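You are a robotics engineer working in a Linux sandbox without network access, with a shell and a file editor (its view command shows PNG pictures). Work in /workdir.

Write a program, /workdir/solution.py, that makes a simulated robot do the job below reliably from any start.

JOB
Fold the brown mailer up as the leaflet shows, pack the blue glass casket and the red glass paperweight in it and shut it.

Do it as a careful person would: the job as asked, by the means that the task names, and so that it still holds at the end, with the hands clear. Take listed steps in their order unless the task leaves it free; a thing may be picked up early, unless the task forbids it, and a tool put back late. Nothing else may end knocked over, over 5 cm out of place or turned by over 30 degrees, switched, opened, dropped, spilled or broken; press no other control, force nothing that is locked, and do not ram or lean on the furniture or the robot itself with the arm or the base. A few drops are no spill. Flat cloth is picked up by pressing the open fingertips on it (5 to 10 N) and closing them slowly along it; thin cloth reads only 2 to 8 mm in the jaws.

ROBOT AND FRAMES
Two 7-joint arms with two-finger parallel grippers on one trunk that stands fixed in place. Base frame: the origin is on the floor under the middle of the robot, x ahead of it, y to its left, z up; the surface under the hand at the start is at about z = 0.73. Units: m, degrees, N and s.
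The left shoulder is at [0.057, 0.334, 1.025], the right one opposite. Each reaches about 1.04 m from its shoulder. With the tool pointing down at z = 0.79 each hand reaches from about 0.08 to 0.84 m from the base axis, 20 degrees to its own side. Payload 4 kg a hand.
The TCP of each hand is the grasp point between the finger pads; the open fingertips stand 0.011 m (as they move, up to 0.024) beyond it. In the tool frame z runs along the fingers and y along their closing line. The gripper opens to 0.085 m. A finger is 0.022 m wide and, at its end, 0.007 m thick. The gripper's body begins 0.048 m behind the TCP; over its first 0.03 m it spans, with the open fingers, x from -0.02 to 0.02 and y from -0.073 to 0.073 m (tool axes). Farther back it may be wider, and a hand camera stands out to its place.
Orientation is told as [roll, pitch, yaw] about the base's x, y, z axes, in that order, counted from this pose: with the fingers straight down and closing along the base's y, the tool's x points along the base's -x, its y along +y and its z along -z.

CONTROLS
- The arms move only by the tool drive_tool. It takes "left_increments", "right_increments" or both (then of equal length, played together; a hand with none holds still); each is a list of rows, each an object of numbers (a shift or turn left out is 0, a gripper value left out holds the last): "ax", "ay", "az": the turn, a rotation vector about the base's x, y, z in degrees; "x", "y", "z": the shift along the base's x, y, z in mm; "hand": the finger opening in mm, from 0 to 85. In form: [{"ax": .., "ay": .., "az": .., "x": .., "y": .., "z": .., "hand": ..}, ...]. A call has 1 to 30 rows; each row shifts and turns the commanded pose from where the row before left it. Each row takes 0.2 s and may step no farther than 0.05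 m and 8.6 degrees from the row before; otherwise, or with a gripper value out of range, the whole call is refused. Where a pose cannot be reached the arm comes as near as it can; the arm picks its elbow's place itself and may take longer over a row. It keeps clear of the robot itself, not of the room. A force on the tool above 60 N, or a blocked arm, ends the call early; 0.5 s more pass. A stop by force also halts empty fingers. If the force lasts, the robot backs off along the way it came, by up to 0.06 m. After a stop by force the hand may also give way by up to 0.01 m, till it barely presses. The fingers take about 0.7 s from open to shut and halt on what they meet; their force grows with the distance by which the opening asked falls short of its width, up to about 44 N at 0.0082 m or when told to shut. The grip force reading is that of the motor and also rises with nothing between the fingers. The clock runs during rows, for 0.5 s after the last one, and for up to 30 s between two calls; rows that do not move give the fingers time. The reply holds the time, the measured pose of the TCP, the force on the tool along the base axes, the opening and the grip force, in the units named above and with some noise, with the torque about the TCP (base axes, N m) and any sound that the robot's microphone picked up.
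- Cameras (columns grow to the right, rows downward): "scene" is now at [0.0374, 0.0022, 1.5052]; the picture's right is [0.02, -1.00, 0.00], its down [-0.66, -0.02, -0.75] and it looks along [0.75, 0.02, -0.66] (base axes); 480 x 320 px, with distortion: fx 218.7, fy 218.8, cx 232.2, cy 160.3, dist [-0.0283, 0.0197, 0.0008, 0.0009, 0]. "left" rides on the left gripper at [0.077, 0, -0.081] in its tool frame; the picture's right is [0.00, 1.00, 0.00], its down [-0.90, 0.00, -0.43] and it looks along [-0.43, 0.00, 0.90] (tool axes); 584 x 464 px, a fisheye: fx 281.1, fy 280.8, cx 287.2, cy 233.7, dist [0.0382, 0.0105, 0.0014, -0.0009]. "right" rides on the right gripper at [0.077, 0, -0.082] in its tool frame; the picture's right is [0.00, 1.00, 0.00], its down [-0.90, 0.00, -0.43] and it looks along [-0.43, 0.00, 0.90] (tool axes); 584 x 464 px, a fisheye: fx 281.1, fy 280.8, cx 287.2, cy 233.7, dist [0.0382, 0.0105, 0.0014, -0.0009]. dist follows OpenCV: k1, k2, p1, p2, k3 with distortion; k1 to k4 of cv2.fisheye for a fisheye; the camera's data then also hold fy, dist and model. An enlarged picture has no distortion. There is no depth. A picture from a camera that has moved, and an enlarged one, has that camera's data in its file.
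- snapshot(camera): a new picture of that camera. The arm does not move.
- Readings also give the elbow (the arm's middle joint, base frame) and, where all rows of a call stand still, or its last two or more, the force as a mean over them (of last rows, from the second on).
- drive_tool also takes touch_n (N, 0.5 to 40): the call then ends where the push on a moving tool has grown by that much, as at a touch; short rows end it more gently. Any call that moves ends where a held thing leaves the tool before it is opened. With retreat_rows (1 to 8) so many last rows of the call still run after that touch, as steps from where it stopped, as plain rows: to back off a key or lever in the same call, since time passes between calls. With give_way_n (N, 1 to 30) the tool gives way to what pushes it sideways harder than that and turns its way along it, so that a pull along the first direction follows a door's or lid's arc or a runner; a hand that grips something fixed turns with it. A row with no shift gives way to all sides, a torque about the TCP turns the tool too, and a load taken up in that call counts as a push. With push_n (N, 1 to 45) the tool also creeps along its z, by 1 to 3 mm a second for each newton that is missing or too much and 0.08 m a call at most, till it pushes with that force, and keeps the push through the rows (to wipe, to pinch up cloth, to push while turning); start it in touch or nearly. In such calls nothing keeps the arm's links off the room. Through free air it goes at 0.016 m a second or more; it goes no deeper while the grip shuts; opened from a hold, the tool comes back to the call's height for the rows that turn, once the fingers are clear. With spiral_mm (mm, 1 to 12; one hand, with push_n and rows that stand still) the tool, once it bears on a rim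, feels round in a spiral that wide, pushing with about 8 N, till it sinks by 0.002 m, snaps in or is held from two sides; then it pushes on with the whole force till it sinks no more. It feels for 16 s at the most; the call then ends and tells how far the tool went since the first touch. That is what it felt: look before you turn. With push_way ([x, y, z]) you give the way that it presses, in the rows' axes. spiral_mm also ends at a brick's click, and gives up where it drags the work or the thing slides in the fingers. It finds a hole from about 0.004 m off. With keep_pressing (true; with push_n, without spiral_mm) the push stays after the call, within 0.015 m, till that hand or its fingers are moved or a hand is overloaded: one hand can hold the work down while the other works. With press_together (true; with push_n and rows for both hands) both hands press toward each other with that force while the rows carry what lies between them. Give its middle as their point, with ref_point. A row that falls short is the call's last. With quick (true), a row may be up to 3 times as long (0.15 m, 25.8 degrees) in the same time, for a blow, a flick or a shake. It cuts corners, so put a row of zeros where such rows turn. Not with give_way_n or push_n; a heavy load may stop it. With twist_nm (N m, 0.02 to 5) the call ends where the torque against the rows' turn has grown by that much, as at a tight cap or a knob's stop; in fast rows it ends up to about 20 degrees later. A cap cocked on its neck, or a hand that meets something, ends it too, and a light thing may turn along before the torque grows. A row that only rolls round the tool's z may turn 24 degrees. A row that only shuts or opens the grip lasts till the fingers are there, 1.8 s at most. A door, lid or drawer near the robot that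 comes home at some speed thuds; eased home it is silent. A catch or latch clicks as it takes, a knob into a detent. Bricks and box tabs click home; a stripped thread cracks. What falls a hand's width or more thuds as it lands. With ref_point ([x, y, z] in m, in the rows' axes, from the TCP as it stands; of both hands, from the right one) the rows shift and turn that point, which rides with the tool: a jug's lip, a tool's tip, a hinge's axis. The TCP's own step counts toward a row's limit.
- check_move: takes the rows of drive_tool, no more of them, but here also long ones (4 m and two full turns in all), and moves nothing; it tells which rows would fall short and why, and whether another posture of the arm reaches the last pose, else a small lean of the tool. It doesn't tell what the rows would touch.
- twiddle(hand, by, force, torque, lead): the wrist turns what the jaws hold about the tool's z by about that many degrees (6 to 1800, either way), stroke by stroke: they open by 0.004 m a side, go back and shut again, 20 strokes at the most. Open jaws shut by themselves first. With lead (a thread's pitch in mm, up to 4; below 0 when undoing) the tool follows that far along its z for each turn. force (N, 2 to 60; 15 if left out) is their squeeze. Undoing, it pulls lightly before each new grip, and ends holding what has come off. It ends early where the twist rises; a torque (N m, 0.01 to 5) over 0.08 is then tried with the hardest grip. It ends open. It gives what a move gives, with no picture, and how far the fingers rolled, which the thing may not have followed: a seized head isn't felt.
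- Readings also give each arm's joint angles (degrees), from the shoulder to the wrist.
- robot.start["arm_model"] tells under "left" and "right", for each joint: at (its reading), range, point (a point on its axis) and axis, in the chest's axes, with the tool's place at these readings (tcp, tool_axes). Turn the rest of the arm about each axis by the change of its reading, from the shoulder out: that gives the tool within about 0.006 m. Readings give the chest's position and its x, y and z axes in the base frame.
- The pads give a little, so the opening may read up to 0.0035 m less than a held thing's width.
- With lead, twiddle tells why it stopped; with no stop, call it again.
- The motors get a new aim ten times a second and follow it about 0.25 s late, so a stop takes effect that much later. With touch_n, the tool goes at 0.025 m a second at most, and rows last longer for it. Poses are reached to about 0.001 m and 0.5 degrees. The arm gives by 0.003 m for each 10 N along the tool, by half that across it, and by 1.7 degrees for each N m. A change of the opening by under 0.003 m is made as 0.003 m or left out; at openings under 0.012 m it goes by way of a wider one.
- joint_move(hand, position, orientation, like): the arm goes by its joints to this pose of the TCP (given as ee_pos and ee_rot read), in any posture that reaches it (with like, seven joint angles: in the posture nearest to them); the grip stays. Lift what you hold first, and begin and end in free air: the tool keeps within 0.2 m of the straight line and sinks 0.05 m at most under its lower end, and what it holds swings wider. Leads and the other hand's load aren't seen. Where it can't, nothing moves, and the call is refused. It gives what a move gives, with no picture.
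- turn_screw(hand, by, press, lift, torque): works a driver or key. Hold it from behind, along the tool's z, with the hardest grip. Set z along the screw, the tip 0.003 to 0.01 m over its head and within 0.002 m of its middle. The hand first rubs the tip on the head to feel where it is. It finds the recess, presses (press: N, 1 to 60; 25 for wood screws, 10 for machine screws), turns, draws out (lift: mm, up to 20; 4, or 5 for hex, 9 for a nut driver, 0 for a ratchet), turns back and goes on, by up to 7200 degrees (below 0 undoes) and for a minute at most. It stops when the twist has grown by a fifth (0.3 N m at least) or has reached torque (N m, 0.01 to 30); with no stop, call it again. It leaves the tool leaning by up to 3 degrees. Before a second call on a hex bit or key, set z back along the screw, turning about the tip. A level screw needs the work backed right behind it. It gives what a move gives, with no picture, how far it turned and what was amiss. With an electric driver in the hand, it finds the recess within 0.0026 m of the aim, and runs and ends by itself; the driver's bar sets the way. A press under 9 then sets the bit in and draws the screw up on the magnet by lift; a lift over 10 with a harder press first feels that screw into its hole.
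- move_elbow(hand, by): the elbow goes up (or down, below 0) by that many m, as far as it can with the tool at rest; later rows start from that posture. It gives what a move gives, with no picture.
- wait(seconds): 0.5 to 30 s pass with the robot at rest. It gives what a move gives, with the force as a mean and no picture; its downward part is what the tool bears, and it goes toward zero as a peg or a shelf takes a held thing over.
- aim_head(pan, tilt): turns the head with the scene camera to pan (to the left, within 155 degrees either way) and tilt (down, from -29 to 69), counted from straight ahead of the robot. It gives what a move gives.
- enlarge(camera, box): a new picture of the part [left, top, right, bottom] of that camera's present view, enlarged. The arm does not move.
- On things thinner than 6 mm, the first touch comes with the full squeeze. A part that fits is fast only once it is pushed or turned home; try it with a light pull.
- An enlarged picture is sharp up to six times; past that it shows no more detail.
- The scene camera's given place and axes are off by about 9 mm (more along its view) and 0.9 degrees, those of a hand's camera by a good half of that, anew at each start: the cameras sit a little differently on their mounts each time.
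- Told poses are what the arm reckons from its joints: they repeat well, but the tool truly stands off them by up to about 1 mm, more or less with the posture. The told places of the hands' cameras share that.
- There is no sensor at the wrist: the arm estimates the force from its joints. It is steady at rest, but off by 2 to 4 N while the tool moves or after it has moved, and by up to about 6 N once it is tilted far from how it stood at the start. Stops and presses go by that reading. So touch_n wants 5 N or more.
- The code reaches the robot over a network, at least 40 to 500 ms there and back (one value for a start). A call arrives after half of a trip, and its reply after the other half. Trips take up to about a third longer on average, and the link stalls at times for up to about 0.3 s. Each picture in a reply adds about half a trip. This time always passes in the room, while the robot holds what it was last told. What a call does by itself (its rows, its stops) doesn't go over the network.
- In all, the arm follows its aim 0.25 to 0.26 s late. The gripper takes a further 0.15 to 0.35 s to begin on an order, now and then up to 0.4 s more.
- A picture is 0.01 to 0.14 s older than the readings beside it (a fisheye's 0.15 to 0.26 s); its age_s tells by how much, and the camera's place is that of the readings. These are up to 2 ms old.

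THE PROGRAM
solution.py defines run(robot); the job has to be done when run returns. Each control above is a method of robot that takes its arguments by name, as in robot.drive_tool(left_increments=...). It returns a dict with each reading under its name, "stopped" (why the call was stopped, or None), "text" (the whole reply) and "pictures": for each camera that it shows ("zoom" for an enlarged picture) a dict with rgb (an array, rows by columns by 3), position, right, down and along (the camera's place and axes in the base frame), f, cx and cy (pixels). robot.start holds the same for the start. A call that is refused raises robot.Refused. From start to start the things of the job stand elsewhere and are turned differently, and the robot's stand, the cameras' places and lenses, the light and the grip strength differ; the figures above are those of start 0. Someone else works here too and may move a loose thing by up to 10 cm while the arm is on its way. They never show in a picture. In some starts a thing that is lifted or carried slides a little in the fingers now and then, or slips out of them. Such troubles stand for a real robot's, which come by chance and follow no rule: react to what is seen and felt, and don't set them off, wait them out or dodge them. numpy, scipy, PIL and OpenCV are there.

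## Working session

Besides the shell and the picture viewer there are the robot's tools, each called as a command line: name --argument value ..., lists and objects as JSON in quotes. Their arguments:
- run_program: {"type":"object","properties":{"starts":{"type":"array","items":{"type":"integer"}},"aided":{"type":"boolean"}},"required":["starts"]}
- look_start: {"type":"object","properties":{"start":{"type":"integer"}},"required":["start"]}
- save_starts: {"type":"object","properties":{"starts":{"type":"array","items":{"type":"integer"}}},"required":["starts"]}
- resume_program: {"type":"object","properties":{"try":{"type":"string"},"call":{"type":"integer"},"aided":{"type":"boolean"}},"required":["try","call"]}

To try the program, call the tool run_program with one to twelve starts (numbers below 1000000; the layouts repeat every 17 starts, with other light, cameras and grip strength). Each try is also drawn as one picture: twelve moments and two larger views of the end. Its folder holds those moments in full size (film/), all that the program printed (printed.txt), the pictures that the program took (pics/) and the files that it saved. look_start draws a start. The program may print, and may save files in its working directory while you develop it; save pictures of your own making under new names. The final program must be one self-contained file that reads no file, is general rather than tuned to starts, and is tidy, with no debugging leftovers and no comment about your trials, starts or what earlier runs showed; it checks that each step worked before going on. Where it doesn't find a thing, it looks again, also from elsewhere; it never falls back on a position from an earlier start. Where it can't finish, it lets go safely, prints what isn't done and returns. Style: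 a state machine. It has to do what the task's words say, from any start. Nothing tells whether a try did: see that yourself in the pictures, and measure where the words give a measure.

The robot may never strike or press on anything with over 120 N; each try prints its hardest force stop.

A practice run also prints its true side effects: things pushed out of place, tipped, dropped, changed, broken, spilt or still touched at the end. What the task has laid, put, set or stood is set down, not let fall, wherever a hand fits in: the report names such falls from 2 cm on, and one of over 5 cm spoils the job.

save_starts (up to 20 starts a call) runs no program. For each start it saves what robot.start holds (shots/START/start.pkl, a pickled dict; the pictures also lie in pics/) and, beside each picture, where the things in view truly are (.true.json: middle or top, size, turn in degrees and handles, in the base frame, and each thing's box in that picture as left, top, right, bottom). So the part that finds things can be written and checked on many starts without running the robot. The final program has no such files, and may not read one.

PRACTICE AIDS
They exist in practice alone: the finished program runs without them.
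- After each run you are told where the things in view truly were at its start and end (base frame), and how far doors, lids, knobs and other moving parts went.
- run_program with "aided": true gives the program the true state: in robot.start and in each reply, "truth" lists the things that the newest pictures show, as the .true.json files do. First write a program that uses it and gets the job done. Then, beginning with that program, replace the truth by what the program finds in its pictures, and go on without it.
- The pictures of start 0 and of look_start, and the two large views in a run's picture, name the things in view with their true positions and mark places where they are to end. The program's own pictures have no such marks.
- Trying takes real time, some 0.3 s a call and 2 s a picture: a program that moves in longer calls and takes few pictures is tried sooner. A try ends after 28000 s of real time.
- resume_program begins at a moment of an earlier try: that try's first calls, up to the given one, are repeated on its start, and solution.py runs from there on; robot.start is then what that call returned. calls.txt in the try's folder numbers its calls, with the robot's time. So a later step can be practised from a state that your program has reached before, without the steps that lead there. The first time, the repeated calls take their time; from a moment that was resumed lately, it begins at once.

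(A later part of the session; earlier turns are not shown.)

```bash
cd /workdir && cat src/a_base.py src/b_view.py
```

```text
"""Fold a flat mailer into a box, pack two glass things in it and shut it.

Lengths are in mm and angles in degrees. The mailer's frame has its origin on the table under the middle
of the base panel, u toward the right side wall, v toward the lid and z up.
"""
import re
from collections import Counter, namedtuple

import cv2
import numpy as np
from scipy.optimize import least_squares
from scipy.spatial.transform import Rotation

TABLE_Z = 730.0
UP, DOWN = np.array([0, 0, 1.0]), np.array([0, 0, -1.0])
LEFT, RIGHT = -1, 1
FRONT, BACK = -1, 1
HAND = {LEFT: "left", RIGHT: "right"}
SUFFIX = {LEFT: "L", RIGHT: "R"}


class Setback(Exception):
    """A step did not go as it should. It may name an earlier state to go back to."""

    def __init__(self, reason, back_to=None):
        super().__init__(reason)
        self.back_to = back_to


def require(condition, reason, back_to=None):
    if not condition:
        raise Setback(reason, back_to)


# ---------------------------------------------------------------- geometry

def cos_sin(angle):
    return np.cos(np.radians(angle)), np.sin(np.radians(angle))


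def wrap(angle):
    return (angle + 180) % 360 - 180


def unit(vector):
    vector = np.asarray(vector, float)
    return vector / (np.linalg.norm(vector, axis=-1, keepdims=True) + 1e-12)


def turned(vector):
    """Rotation matrix of a rotation vector given in degrees."""
    return cv2.Rodrigues(np.radians(np.asarray(vector, float)))[0]


def about_u(angle):
    return turned([angle, 0, 0])


def about_v(angle):
    return turned([0, angle, 0])


def about_z(angle):
    return turned([0, 0, angle])


def spaced(outline, gap):
    """Points along a closed outline, at most gap apart, and the direction of the outline at each."""
    points, ways = [], []
    for a, b in zip(outline, np.roll(outline, -1, 0)):
        count = int(np.ceil(np.linalg.norm(b - a) / gap))
        points += [a + (b - a) * (i + .5) / count for i in range(count)]
        ways += [unit(b - a)] * count
    return np.array(points), np.array(ways)


class Frame:
    """A place and a heading on the table."""

    def __init__(self, x, y, yaw):
        self.place = np.array([x, y, yaw], float)
        self.origin = np.array([x, y, TABLE_Z])
        self.axes = about_z(yaw)

    def to_world(self, points):
        return np.asarray(points, float) @ self.axes.T + self.origin

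    def from_world(self, points):
        return (np.asarray(points, float) - self.origin) @ self.axes


# ---------------------------------------------------------------- the mailer

CARD_THICKNESS = 3.0


class Panel:
    """A panel of the flat blank, hinged to its parent at a point and lying away from it in a direction."""

    def __init__(self, parent, hinge, away, outline):
        self.parent, self.away = parent, away
        self.hinge = np.r_[hinge, CARD_THICKNESS / 2]
        outline = np.array(outline, float)
        if cv2.contourArea(outline.astype(np.float32), oriented=True) < 0:
            outline = outline[::-1]
        self.corners = np.c_[outline, np.full(len(outline), CARD_THICKNESS / 2)]
        self.rim, self.along = spaced(self.corners, 6)
        self.outward = np.cross(self.along, UP)


def cut_panels():
    def symmetric(half):
        return half + [(-u, v) for u, v in half[::-1]]

    panels = {
        "base": Panel(None, (0, 0), None, symmetric([(88.3, -56.5), (88.3, 56.5)])),
        "front": Panel("base", (0, -56.5), (0, -1),
                       symmetric([(3, -114), (9, -118), (11, -124.5), (85, -124.5), (85, -56.5)])),
        "back": Panel("base", (0, 56.5), (0, 1), symmetric([(85, 56.5), (85, 124.6)])),
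        "lid": Panel("back", (0, 124.6), (0, 1), symmetric([(77, 124.6), (77, 234.4)])),
        "tuck": Panel("lid", (0, 234.4), (0, 1),
                      symmetric([(72, 234.4), (72, 273), (69, 284), (61, 292), (50, 295)])),
    }
    lug = [(85, 58.8), (133, 58.8), (137, 63), (137, 106), (113, 120), (85, 121.5)]
    wing = [(77, 127), (89, 127.5), (100, 131), (113, 141), (125, 155), (135, 172), (135, 207), (77, 227)]
    outer = [(88.3, -56.5), (96, -58), (156.3, -58), (156.3, 58), (96, 58), (88.3, 56.5)]
    top = [(156.3, -54), (163, -54), (163, 54), (156.3, 54)]
    inner = [(163, 53.5), (229, 51), (229, 41), (231.5, 39), (231.5, 21), (229, 19)]
    inner += [(u, -v) for u, v in inner[::-1]]
    for side, x in SUFFIX.items():
        for name, parent, hinge, outline in (
                ("back ear", "back", 85, lug), ("front ear", "front", 85, [(u, -v) for u, v in lug]),
                ("wing", "lid", 77, wing), ("outer", "base", 88.3, outer),
                ("top", "outer" + x, 156.3, top), ("inner", "top" + x, 163, inner)):
            panels[name + x] = Panel(parent, (side * hinge, 0), (side, 0), [(side * u, v) for u, v in outline])
    return panels


PANELS = cut_panels()
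WALL = {FRONT: "front", BACK: "back"}


def folded(angles):
    """For each panel, the rotation and shift that take it from the flat blank to its place at these folds."""
    places = {"base": (np.eye(3), np.zeros(3))}
    for name, panel in PANELS.items():
        if panel.parent:
            fold = turned(np.array([panel.away[1], -panel.away[0], 0.0]) * angles.get(name, 0))
            axes, shift = places[panel.parent]
            places[name] = axes @ fold, axes @ (panel.hinge - fold @ panel.hinge) + shift
    return places


def on_panel(name, point, angles):
    """Where a point of the flat panel comes to lie, and the panel's axes there."""
    axes, shift = folded(angles)[name]
    return axes @ np.asarray(point, float) + shift, axes


RIM = np.vstack([panel.rim for panel in PANELS.values()])
RIM_ALONG = np.vstack([panel.along for panel in PANELS.values()])
RIM_OUTWARD = np.vstack([panel.outward for panel in PANELS.values()])
RIM_PANEL = np.concatenate([[i] * len(panel.rim) for i, panel in enumerate(PANELS.values())])


def rim_at(frame, angles, offset=0.0):
    """The rim points of all panels in the base frame; offset moves them within the flat blank first."""
    axes, shifts = (np.array(x)[RIM_PANEL] for x in zip(*folded(angles).values()))
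    return frame.to_world(np.einsum("nij,nj->ni", axes, RIM + offset) + shifts)


# ---------------------------------------------------------------- pictures

class View:
    """A picture with its camera, and where it shows card and where bare table."""

    def __init__(self, camera, picture, mounts, casts):
        self.camera, self.mounts = camera, mounts
        self.position = np.array(picture["position"]) * 1000
        self.axes = np.array([picture["right"], picture["down"], picture["along"]])
        self.focus = np.array([picture["f"], picture.get("fy", picture["f"])])
        self.centre = np.array([picture["cx"], picture["cy"]])
        self.model, self.dist = picture.get("model"), picture.get("dist")
        self.rgb = cv2.GaussianBlur(picture["rgb"].astype(np.float32), (0, 0), .8)
        self.light = np.log(self.rgb + 4)
        red, blue = self.light[..., 0] - self.light[..., 1], self.light[..., 2] - self.light[..., 1]
        self.lit = self.rgb.max(2) > 28
        if camera not in casts:
            casts[camera] = self.table_colour(red, blue)
        self.red, self.blue = red - casts[camera][0], blue - casts[camera][1]
        self.table = self.lit & (abs(self.red) < .15) & (abs(self.blue) < .11)
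        self.card = self.lit & (self.red > .22) & (self.red < .9) & (self.blue < -.03)
        self.vote = self.card.astype(np.float32) - self.table

    def table_colour(self, red, blue):
        """The table's colour as this camera shows it: the greenest that is common in front of the robot."""
        plan = TableMap(self, 8, corner=(400, -300), size=(600, 1000))
        colours = np.dstack([plan.of(red), plan.of(blue)])[plan.of(self.rgb[..., 1]) > 40]
        require(len(colours) > 100, "the table is not in view")
        near = colours.max(1) <= np.percentile(colours.max(1), 12)
        for _ in range(4):
            colour = np.median(colours[near], axis=0)
            near = abs(colours - colour).max(1) < .1
        return colour

    def eye(self):
        """Where the camera stands, allowing for how it sits on its mount."""
        mount = self.mounts[self.camera]
        return self.position - mount[:3] @ turned(mount[3:]) @ self.axes

    def project(self, points):
        """Pixels of points in the base frame."""
        mount = self.mounts[self.camera]
        d = (points - self.position) @ (turned(mount[3:]) @ self.axes).T + mount[:3]
        radius = np.hypot(d[..., 0], d[..., 1]) + 1e-9
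        if self.model == "fisheye":
            angle = np.minimum(np.arctan2(radius, d[..., 2]), 1.5)
            xy = d[..., :2] * (angle * np.polyval([*self.dist[::-1], 1], angle ** 2) / radius)[..., None]
        else:
            xy = d[..., :2] / np.maximum(d[..., 2:], radius[..., None] / 2)
            if self.dist is not None:
                k1, k2, p1, p2, k3 = self.dist
                x, y, r2 = xy[..., 0], xy[..., 1], (xy ** 2).sum(-1)
                skew = np.stack([2 * p1 * x * y + p2 * (r2 + 2 * x * x), p1 * (r2 + 2 * y * y) + 2 * p2 * x * y], -1)
                xy = xy * np.polyval([k3, k2, k1, 1], r2)[..., None] + skew
        return xy * self.focus + self.centre

    @staticmethod
    def sample(image, pixels):
        pixels = pixels.astype(np.float32)
        return cv2.remap(image.astype(np.float32), pixels[..., 0], pixels[..., 1], cv2.INTER_LINEAR)

    def silhouette(self, frame, angles):
        mask = np.zeros(self.card.shape, np.uint8)
        for face in (-1, 1):
            pixels = self.project(rim_at(frame, angles, UP * face * CARD_THICKNESS / 2))
            for i in range(len(PANELS)):
                cv2.fillPoly(mask, [np.round(pixels[RIM_PANEL == i] * 16).astype(np.int32)], 1, shift=4)
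        return mask

    def overlap(self, frame, angles):
        """Card less bare table inside the mailer's silhouette, in square mm at the mailer's distance."""
        scale = np.linalg.norm(frame.origin - self.position) / self.focus[0]
        return float(self.vote[self.silhouette(frame, angles) > 0].sum()) * scale ** 2

    def rim_pixels(self, frame, angles):
        """For each rim point: its pixel, the outward normal there and half the rim's width in pixels."""
        pixels = self.project(rim_at(frame, angles))
        along, outward, across = (self.project(rim_at(frame, angles, way)) - pixels
                                  for way in (RIM_ALONG, RIM_OUTWARD, UP * CARD_THICKNESS / 2))
        normals = unit(along[:, ::-1] * [1, -1])
        normals *= np.where((normals * outward).sum(1) < 0, -1, 1)[:, None]
        return pixels, normals, abs((normals * across).sum(1))

    def edges(self, frame, angles, reach):
        """Match the silhouette to card-against-table edges within reach pixels.

        Gives the matched rim points, their normals, where along these they were seen, and how many other
        points of the silhouette the picture contradicts.
        """
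        pixels, normals, half = self.rim_pixels(frame, angles)
        pixels = pixels + normals * half[:, None]
        mask = self.silhouette(frame, angles)
        free = self.sample(mask, pixels[:, None] + normals[:, None] * np.array([2.5, 5])[:, None]).max(1) < .2
        steps = np.arange(-reach - 3, reach + 3.1, .5)
        line = pixels[:, None] + normals[:, None] * steps[:, None]
        red, card, table = (self.sample(image, line) for image in (self.red - .2, self.card, self.table))
        crossing = (red[:, 6:-7] > 0) & (red[:, 7:-6] <= 0) & (card[:, 2:-11] > .5) & (table[:, 12:-1] > .5)
        best = np.where(crossing, abs(steps[6:-7]), np.inf).argmin(1)
        found = free & crossing.any(1)
        i = np.flatnonzero(found)
        before, after = red[i, best[i] + 6], red[i, best[i] + 7]
        offset = steps[best[i] + 6] + .5 * before / (before - after) - half[i]
        middle = len(steps) // 2
        lacking = (table[:, middle - 5] > .5) & (table[:, middle] > .5)
        beyond = self.sample(self.table, pixels[:, None] + normals[:, None] * np.arange(6, 41, 4)[:, None])
        wrong = free & ~found & (lacking | (card[:, middle + 6] > .5) & (beyond.max(1) > .9))
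        return i, normals[i], (pixels[i] * normals[i]).sum(1) + offset, int(wrong.sum())


Fit = namedtuple("Fit", "frame angles points share")


def fit_mailer(views, frame, angles, free=(), calibrate=False):
    """Fit the mailer's place, the named folds and, if asked, the cameras' mounts to the pictures' edges.

    Gives the frame, the folds, the number of edge points that agree and their share of all that tell.
    """
    cameras = sorted({view.camera for view in views}) if calibrate else []
    mounts = views[0].mounts
    prior = np.r_[frame.place, [angles.get(name, 0) for name in free], np.zeros(6 * len(cameras))]
    spread = np.r_[20, 20, 5, [4] * len(free), [6, 6, 6, .6, .6, .6] * len(cameras)]

    def unpack(x):
        mounts.update(zip(cameras, x[3 + len(free):].reshape(-1, 6).copy()))
        return Frame(*x[:3]), {**angles, **dict(zip(free, x[3:]))}

    def misfit(x):
        rim = rim_at(*unpack(x))
        errors = [(view.project(rim[i]) * normals).sum(1) - seen for view, (i, normals, seen, _) in zip(views, matches)]
        return np.concatenate(errors + [(x - prior) / spread])

    x = np.r_[prior[:3 + len(free)], np.ravel([mounts[camera] for camera in cameras])]
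    for reach in (18, 12, 8, 5, 3) if calibrate else (9, 5, 3):
        matches = [view.edges(*unpack(x), reach) for view in views]
        x = least_squares(misfit, x, loss="cauchy", f_scale=reach / 4, x_scale=spread, max_nfev=8).x
    errors = misfit(x)[:-len(x)]
    agree = int((abs(errors) < 2).sum())
    return Fit(*unpack(x), agree, agree / (len(errors) + sum(match[3] for match in matches) + 1))


class TableMap:
    """A picture laid out on a level plane, as a grid over the base frame's x and y."""

    def __init__(self, view, cell, height=0.0, corner=(150, -650), size=(1000, 1450)):
        self.view, self.cell, self.corner = view, cell, np.array(corner, float)
        self.x, self.y = np.mgrid[0:size[0]:cell, 0:size[1]:cell] + self.corner[:, None, None]
        self.pixels = view.project(np.dstack([self.x, self.y, np.full(self.x.shape, TABLE_Z + height)]))

    def of(self, image):
        return self.view.sample(image, self.pixels)


def find_blank(view):
    """The frame at which the flat blank, with bare table around it, best matches the picture."""
    plan, half = TableMap(view, 8), 42
    vote = cv2.copyMakeBorder(plan.of(view.vote), *[half] * 4, cv2.BORDER_CONSTANT)
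    results = []
    for yaw in range(-180, 180, 4):
        mask = np.zeros((2 * half + 1,) * 2, np.uint8)
        for panel in PANELS.values():
            cells = (panel.corners @ about_z(yaw).T)[:, 1::-1] / plan.cell + half
            cv2.fillPoly(mask, [np.round(cells * 16).astype(np.int32)], 1, shift=4)
        ring = cv2.dilate(mask, np.ones((7, 7), np.uint8)) - mask
        pattern = (mask / mask.sum() - ring / ring.sum()).astype(np.float32)
        _, score, _, (column, row) = cv2.minMaxLoc(cv2.matchTemplate(vote, pattern, cv2.TM_CCORR))
        results.append((score, plan.x[row, column], plan.y[row, column], yaw))
    score, *place = max(results)
    return Frame(*place) if score > 1 else None
```

```bash
cd /workdir && cat src/c_rig.py src/e_poses.py
```

```text
# ---------------------------------------------------------------- arms and hands

SHOULDER = {LEFT: np.array([57, 334, 1025.0]), RIGHT: np.array([57, -334, 1025.0])}
HOME = {LEFT: (400, 540, 1000), RIGHT: (380, -400, 1000)}
HOME_JOINTS = {LEFT: [-30, 20, 0, 90, 0, 70, 0], RIGHT: [10, 20, 0, 90, 0, 70, 0]}
TOOL_AT_REST = np.diag([-1.0, 1, -1])
TIP_TO_WRIST, WRIST_REACH = 333, 690


def tip_length(opening):
    """How far the fingertips stand beyond the TCP; they swing on links as the gripper closes."""
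    return 11 + np.sqrt(57.1 ** 2 - (opening / 2 - 5.5) ** 2) - np.sqrt(57.1 ** 2 - 37 ** 2)


def tool_axes(fingers, camera):
    """Tool axes with the fingers pointing one way and the camera's side facing as near as may be another."""
    z = unit(fingers)
    x = unit(np.asarray(camera) - z * (z @ camera))
    return np.c_[x, np.cross(z, x), z]


def leaning(azimuth, lean, camera):
    """Tool axes of a hand that points down with its wrist leaning toward an azimuth."""
    return tool_axes(about_z(azimuth) @ about_v(lean) @ DOWN, camera)


def mirrored(side, axes):
    """The right hand's axes as they are, or mirrored for the left hand."""
    return np.diag([side, 1, 1]) @ axes @ np.diag([1, side, 1])


def corner_drop(axes):
    """How far the lowest corner of the closed fingertips lies below their middle."""
    return 11 * abs(axes[2, 0]) + 7 * abs(axes[2, 1])


def reaching(side, point, beyond=TIP_TO_WRIST, least=0):
    """The most upright direction of the fingers from which the arm reaches a point in the base frame."""
    inward = unit((SHOULDER[side] - point) * [1, 1, 0])
    for lean in range(least, 60, 2):
        c, s = cos_sin(lean)
        fingers = DOWN * c - inward * s
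        if np.linalg.norm(point - fingers * beyond - SHOULDER[side]) < WRIST_REACH:
            break
    return fingers


class Pose(namedtuple("Pose", "tip axes opening", defaults=[0])):
    """The point between the fingertips, the tool's axes and the opening, in the mailer's frame."""

    def moved(self, *shift):
        return self._replace(tip=np.add(self.tip, shift))

    def backed(self, distance):
        return self._replace(tip=self.tip - self.axes[:, 2] * distance)

    def opened(self, opening):
        return self._replace(opening=opening)


class Arm:
    """Kinematics of one arm in the base frame."""

    def __init__(self, start, side):
        model, chest = start["arm_model"][HAND[side]], np.array(start["chest axes"])
        self.at, self.limits = np.array(model["at"]), np.array(model["range"]).T + [[2], [-2]]
        self.points = (model["point"] @ chest + start["chest position"]) * 1000
        self.pivots = unit(model["axis"] @ chest)
        self.tcp = (model["tcp"] @ chest + start["chest position"]) * 1000
        self.axes = Rotation.from_matrix((model["tool_axes"] @ chest).T).as_matrix()

    def forward(self, joints):
        turn, shift, points, pivots = np.eye(3), np.zeros(3), [], []
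        for point, pivot, angle in zip(self.points, self.pivots, joints - self.at):
            points.append(turn @ point + shift)
            pivots.append(turn @ pivot)
            step = turned(pivot * angle)
            turn, shift = turn @ step, shift + turn @ (point - step @ point)
        return turn @ self.tcp + shift, turn @ self.axes, np.array(points), np.array(pivots)

    def solve(self, joints, tcp, axes):
        """Joint angles for a pose, found from the given ones; the last joint may wind without end."""
        joints, (low, high) = np.array(joints, float), self.limits.copy()
        low[6], high[6] = -720, 720
        for _ in range(60):
            now, now_axes, points, pivots = self.forward(joints)
            error = np.r_[(tcp - now) / 300, Rotation.from_matrix(axes @ now_axes.T).as_rotvec()]
            if np.linalg.norm(error) < 2e-3:
                break
            jacobian = np.r_[np.cross(pivots, now - points).T / 300, pivots.T]
            inverse = jacobian.T @ np.linalg.inv(jacobian @ jacobian.T + 1e-3 * np.eye(6))
            ease = -np.sign(joints) * np.maximum(0, abs(joints) - high + 12) * [0, .5, 0, 0, .5, .5, 0]
            ease[2] = -.02 * joints[2]
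            step = np.degrees(inverse @ error) + (np.eye(7) - inverse @ jacobian) @ ease
            joints = np.clip(joints + step * min(1, 15 / (abs(step).max() + 1e-9)), low, high)
        return joints


class Rig:
    """Both hands, moved through poses that are given in the mailer's frame."""

    def __init__(self, robot):
        self.robot, self.reading = robot, robot.start
        self.arms = {side: Arm(robot.start, side) for side in HAND}
        self.frame = Frame(0, 0, 0)
        self.aim = {side: self.tcp(side) for side in HAND}
        self.asked = {side: self.width(side) for side in HAND}
        self.braced = {}
        self.clicks = 0

    def call(self, control, **arguments):
        try:
            reply = getattr(self.robot, control)(**arguments)
        except self.robot.Refused as refusal:
            raise Setback(str(refusal)) from refusal
        if "left_ee_pos" in reply:
            self.reading = reply
        self.clicks += sum(line.count("click") for line in reply["text"].splitlines() if "heard" in line)
        return reply

    def read(self, side, name):
        return np.array(self.reading[f"{HAND[side]}_{name}"])

    def width(self, side):
        return float(self.read(side, "gripper_width")) * 1000

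    def force(self, side):
        return self.read(side, "ft_force") @ self.frame.axes

    def tcp(self, side):
        turn = Rotation.from_euler("xyz", self.read(side, "ee_rot"), degrees=True)
        return self.read(side, "ee_pos") * 1000, turn.as_matrix() @ TOOL_AT_REST

    def pose_of(self, tcp, axes, opening):
        return Pose(self.frame.from_world(tcp + axes[:, 2] * tip_length(opening)), self.frame.axes.T @ axes, opening)

    def tcp_of(self, pose):
        axes = self.frame.axes @ pose.axes
        return self.frame.to_world(pose.tip) - axes[:, 2] * tip_length(pose.opening), axes

    def pose(self, side):
        return self.pose_of(*self.tcp(side), max(self.asked[side], 0))

    def sync(self, *sides):
        """Count further moves from where the hands really are."""
        self.aim.update({side: self.tcp(side) for side in sides})

    def wait(self, seconds):
        self.call("wait", seconds=seconds)

    def rows(self, paths, step, turn):
        """Rows for drive_tool along the paths, and for each row the index of the pose that it heads for."""
        rows, heading = {side: [] for side in paths}, []
        for i, poses in enumerate(zip(*paths.values())):
            legs = {}
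            for side, pose in zip(paths, poses):
                (tcp, axes), (new_tcp, new_axes) = self.aim[side], self.tcp_of(pose)
                legs[side] = np.r_[new_tcp - tcp, Rotation.from_matrix(new_axes @ axes.T).as_rotvec(degrees=True)]
                self.aim[side] = new_tcp, new_axes
            count = max(int(max(np.linalg.norm(leg[:3]) / step, np.linalg.norm(leg[3:]) / turn)) + 1
                        for leg in legs.values())
            heading += [i] * count
            for side, pose in zip(paths, poses):
                row = dict(zip(("x", "y", "z", "ax", "ay", "az"), (legs[side] / count).tolist()))
                if abs(pose.opening - self.asked[side]) > .5:
                    row["hand"] = self.asked[side] = float(np.clip(pose.opening, 0, 85))
                rows[side] += [row] * count
        return rows, heading

    def play(self, rows, slack, options):
        """Send rows, going on past those that fall short by slack in all. Gives why and in which row it ended."""
        done = missed = 0
        while done < len(next(iter(rows.values()))):
            batch = {f"{HAND[side]}_increments": rows[side][done:done + 30] for side in rows}
            reply = self.call("drive_tool", **batch, **options)
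            if reply["stopped"]:
                row = re.search(r"row (\d+)", reply["stopped"])
                return reply["stopped"], done + (int(row[1]) - 1 if row else 0)
            short = re.search(r"row (\d+):[^;]*; short by ([\d.]+) m and ([\d.]+) degrees", reply["text"])
            missed += max(float(short[2]) * 1000, float(short[3])) if short else 0
            if missed > slack or "out of reach" in reply["text"] and not short:
                return "a pose is out of reach", done
            done += int(short[1]) if short else 30
        return None, done

    def move_both(self, paths, step=20, turn=7, slack=10, carrying=False, **options):
        """Drive hands along paths of equal length. Tells whether a touch that was asked for ended the move."""
        for _ in range(8):
            rows, heading = self.rows(paths, step, turn)
            reason, row = self.play(rows, slack, options)
            if reason is None:
                return False
            self.sync(*paths)
            self.asked.update(dict.fromkeys(paths, -1))
            if "changed by" in reason and "touch_n" in options:
                return True
            if carrying or "left the tool" not in reason:
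                break
            paths = {side: path[heading[row]:] for side, path in paths.items()}
        raise Setback(reason)

    def move(self, side, path, step=20, **options):
        return self.move_both({side: list(path)}, step, **options)

    def route(self, side, goal):
        """The straight way to a pose.

        The hand rolls on the half that is farther from the mailer, the way round that keeps its last joint in range.
        """
        (tcp, axes), (new_tcp, new_axes) = self.aim[side], self.tcp_of(goal)
        swing = unit(np.cross(axes[:, 2], new_axes[:, 2])) * np.degrees(
            np.arccos(np.clip(axes[:, 2] @ new_axes[:, 2], -1, 1)))
        rest = (turned(swing) @ axes).T @ new_axes
        roll = np.degrees(np.arctan2(rest[1, 0], rest[0, 0]))

        steps = np.arange(1, 9) / 8
        nearing = np.linalg.norm(new_tcp - self.frame.origin) < np.linalg.norm(tcp - self.frame.origin)
        rolled = np.clip(2 * steps - (not nearing), 0, 1)

        def way(roll):
            return [(tcp + (new_tcp - tcp) * t, turned(swing * t) @ axes @ about_z(roll * share))
                    for t, share in zip(steps, rolled)]

        def winding(roll):
            joints = self.read(side, "joint angles")
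            for target in way(roll):
                joints = self.arms[side].solve(joints, *target)
            return abs(joints[6])

        if winding(roll) > 150:
            roll = min(roll, roll - 360 * np.sign(roll), key=winding)
        return [self.pose_of(*target, goal.opening) for target in way(roll)]

    def fly_both(self, goals, **options):
        """Go through free air, and end with the elbows up, where they are clear of each other and the room."""
        for _ in range(2):
            self.sync(*goals)
            self.move_both({side: self.route(side, goal) for side, goal in goals.items()}, 45, 8.4, 80, **options)
            for side in goals:
                if abs(self.read(side, "joint angles")[2]) > 25:
                    self.call("move_elbow", hand=HAND[side], by=.4)
            off = max(max(np.linalg.norm(self.tcp(side)[0] - self.aim[side][0]),
                          abs(self.tcp(side)[1] - self.aim[side][1]).max() * 100) for side in goals)
            if off < 8:
                return
        require(off < 40, "a pose is out of reach")

    def fly(self, side, goal, **options):
        self.fly_both({side: goal}, **options)

    def home(self, side):
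        """Go by the joints to a place beside the work, in a posture that leaves the view free."""
        if np.linalg.norm(self.tcp(side)[0] - HOME[side]) > 10:
            reply = self.call("joint_move", hand=HAND[side], position=[x / 1000 for x in HOME[side]],
                              orientation=[0, 0, 180], like=HOME_JOINTS[side])
            require(not reply["stopped"], reply["stopped"])
        self.sync(side)

    def rise(self, side, height=260):
        """Go straight up, clear of the mailer."""
        self.sync(side)
        pose = self.pose(side)
        if pose.tip[2] < height - 20:
            self.move(side, [pose.moved(0, 0, height - pose.tip[2])], 45)

    def press(self, side, force, rows, shift=(0, 0)):
        """Push down with a force and keep pushing, shifting sideways in the first three rows."""
        self.braced[side] = self.braced.get(side, 0) + np.r_[shift, 0]
        x, y, _ = (self.frame.axes @ np.r_[shift, 0] / 3).tolist()
        increments = {f"{HAND[side]}_increments": [{"x": x, "y": y}] * 3 + [{"x": 0}] * (rows - 3)}
        self.call("drive_tool", **increments, push_n=force, push_way=[0, 0, -1], keep_pressing=True)
        self.sync(side)

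    def stop_pressing(self, side):
        """Lift a pressing hand, taking back its sideways shift as the push fades so that it drags nothing."""
        self.sync(side)
        eased = self.pose(side).moved(*(UP * 18 - self.braced.pop(side)))
        self.move(side, [eased, eased.moved(0, 0, 16)], 11)
        self.sync(side)

# ---------------------------------------------------------------- hand poses at the mailer

ERECTED = {"front": 89, "back": 89, **{name + x: angle for x in "LR" for name, angle in (
    ("front ear", 90), ("back ear", 90), ("outer", 90), ("top", 92), ("inner", 88))}}


def against(name, point, angles, axes):
    """Closed fingertips against the outer face of a panel, at a point of the flat blank."""
    spot, panel = on_panel(name, [*point, 0], angles)
    tip = spot + axes[:, :2] @ ([10, 5] * np.tanh(-5 * panel[:, 2] @ axes[:, :2]))
    return Pose(np.r_[tip[:2], max(tip[2], corner_drop(axes) + 1)], axes)


class Flap:
    """Poses in which the narrow side of the closed fingers lifts a flap that lies on the table."""

    def __init__(self, hinge, away, length, camera):
        self.hinge, self.away = np.r_[hinge, 0.0], np.r_[away, 0.0]
        self.length, self.camera = length, camera

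    def nose(self, out, height, lean=0):
        """The fingers' leading corner this far out from the hinge and this high, leaning over the flap."""
        c, s = cos_sin(lean)
        return Pose(self.hinge + self.away * (out + 11 * c) + UP * (height + 11 * s),
                    tool_axes(self.away * s + DOWN * c, self.away * self.camera))

    def at(self, angle, bite, lap=0, lean=0):
        """The flap held at an angle; the fingers press in by bite and reach below its edge by lap."""
        c, s = cos_sin(angle)
        if angle <= 90:
            return self.nose(self.length * c + 1.5 * s - bite * c ** .5, self.length * s - .5 - lap, lean)
        return self.nose((self.length - lap) * c + 1.5 * s, (self.length - lap) * s + 1.5 - 1.5 * c, lean)


def corner_cage(place, corner, side, heading, gap):
    """Closed fingertips on the table in a notch between an ear and a side wall of the blank lying at a place."""
    frame = Frame(*place)
    half = (11, 7) if heading % 180 == 0 else (7, 11)
    point = frame.to_world([corner[0] * (137 + gap + half[0]), corner[1] * (58 + gap + half[1]), 0])
    axes = tool_axes(reaching(side, point), about_z(place[2] + heading)[:, 0])
    return point + UP * (corner_drop(axes) - .8), axes


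def wing_pinch(back, wing, out, opening):
    """The left wing between the fingers, whose tips are this far out from its crease."""
    tip, panel = on_panel("wingL", [-77 - out, 188, 1.5], {"back": back, "wingL": wing})
    return Pose(tip, tool_axes(panel[:, 0], panel[:, 1]), opening)


def behind_back_wall(angle):
    def blend(values):
        return np.interp(angle, [45, 70, 95, 120, 150], values)

    axes = leaning(blend([168, 162, 160, 163, 170]), blend([64, 61, 58, 52, 48]), UP)
    return against("back", (-62, blend([122, 118, 114, 112, 110])), {"back": angle}, axes)


def ear(side, end):
    return f"{WALL[end]} ear{SUFFIX[side]}"


def behind_ear(side, end, angle):
    def blend(back, front):
        return np.interp(angle, [0, 45, 90, 150], back if end == BACK else front)

    name = ear(side, end)
    axes = leaning(blend([160, 172, 188, 198], [186, 182, 178, 174]), blend([57, 57, 60, 62], [57] * 4), [0, 1, 0])
    point = side * (85 + blend([36, 36, 36, 38], [38, 36, 33, 36])), end * 83
    return against(name, point, {WALL[end]: 86, name: angle}, mirrored(-side, axes))


def behind_wall(end, angle):
    """The right hand behind the front wall, or behind the root of the wing that the back wall carries."""
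    if end == BACK:
        return against("wingR", (97, 160), {"back": angle}, mirrored(LEFT, leaning(165, 55, [0, 1, 0])))
    return against("front", (68, -98.5), {"front": angle}, mirrored(LEFT, leaning(190, 57, [0, 1, 0])))


def side_folds(side, outer, top, inner):
    return {"outer" + SUFFIX[side]: outer, "top" + SUFFIX[side]: top, "inner" + SUFFIX[side]: inner}


def under_side(side, outer, bend, lap, lean):
    """The fingers lifting a side flap by its edge; bend is shared by the two creases of the wall's top."""
    name, angles = "inner" + SUFFIX[side], side_folds(side, outer, bend / 2, bend / 2)
    axes = mirrored(side, about_u(8 * outer / 90) @ leaning(0, lean, [1, 0, 0]))
    if outer + bend + lean > 95:
        return against(name, (side * (229 - lap), 0), angles, axes)
    return Pose(on_panel(name, [side * 229, 0, 0], angles)[0] + axes[:, 2] * lap + axes[:, 0] * 9, axes)


def on_ridge(side, outer, top, lean, depth):
    """The fingertips on the crease between a side wall's top and its inner wall."""
    axes = mirrored(side, about_u(8) @ leaning(0, lean, [1, 0, 0]))
    ridge, _ = on_panel("inner" + SUFFIX[side], [side * 163, 0, 0], side_folds(side, outer, top, 27))
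    return Pose(ridge + axes[:, 2] * depth + axes[:, 0] * 2, axes)


def astride_side(side, outer, top, inner, out, lean, opening=None):
    """One finger on the inner wall, this far from its crease; the other on the outer wall unless opened wider."""
    spot, _ = on_panel("inner" + SUFFIX[side], [side * (163 + out), 0, 0], side_folds(side, outer, top, inner))
    axes = about_v(side * lean) @ about_u(22) @ tool_axes(DOWN, [0, 1, 0])
    across = axes[:, 1] * np.sign(axes[0, 1]) * side
    if opening is None:
        opening = (89.8 - side * spot[0]) / abs(across[0])
    return Pose(spot + across * opening / 2 + [0, 2, 4], axes, opening)


def wall_pinch(side, opening):
    return Pose(np.array([side * 85.0, -24, 48]), about_u(20) @ tool_axes(DOWN, [0, -1, 0]), opening)


def tuck_pinch(angle, opening):
    """The tuck's right corner between the fingers."""
    tip, panel = on_panel("tuck", [42, 262.4, 1.5], {**ERECTED, "tuck": angle})
    c, s = cos_sin(55)
    return Pose(tip, tool_axes(panel @ [-s, -c, 0], panel @ [c, -s, 0]), opening)


def behind_wing(side, angle):
    name = "wing" + SUFFIX[side]
    axes = mirrored(-side, leaning(np.interp(angle, [0, 45, 90, 150], [160, 172, 188, 200]), 72, [0, 1, 0]))
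    return against(name, (side * 117, 176.6), {**ERECTED, name: angle}, axes)


def astride_lid(lid, tuck, opening=None):
    """One finger on the tuck, the other on the lid unless opened wider."""
    angles, lean = {**ERECTED, "lid": lid + 1, "tuck": tuck}, np.interp(lid, [20, 55], [0, 20])
    out = np.interp(tuck, [70, 100], [45, 42]) - np.interp(lid, [0, 45, 60, 73], [0, 2, 7, 14])
    spot, _ = on_panel("tuck", [0, 234.4 + out, 0], angles)
    across = np.r_[0, cos_sin(lean)]
    if opening is None:
        point, panel = on_panel("lid", [0, 180, 0], angles)
        opening = (point - spot) @ panel[:, 2] / (across @ panel[:, 2])
    return Pose(spot + across * opening / 2, about_u(lean) @ tool_axes(DOWN, [-1, 0, 0]), opening)


def on_lid(lid, lean=0, opening=76):
    """One finger on the lid, the other clear in front of the box."""
    spot, _ = on_panel("lid", [0, 189.4, 0], {**ERECTED, "lid": lid + 1})
    return Pose(spot - np.r_[0, cos_sin(lean)] * opening / 2, about_u(lean) @ tool_axes(DOWN, [-1, 0, 0]), opening)
```

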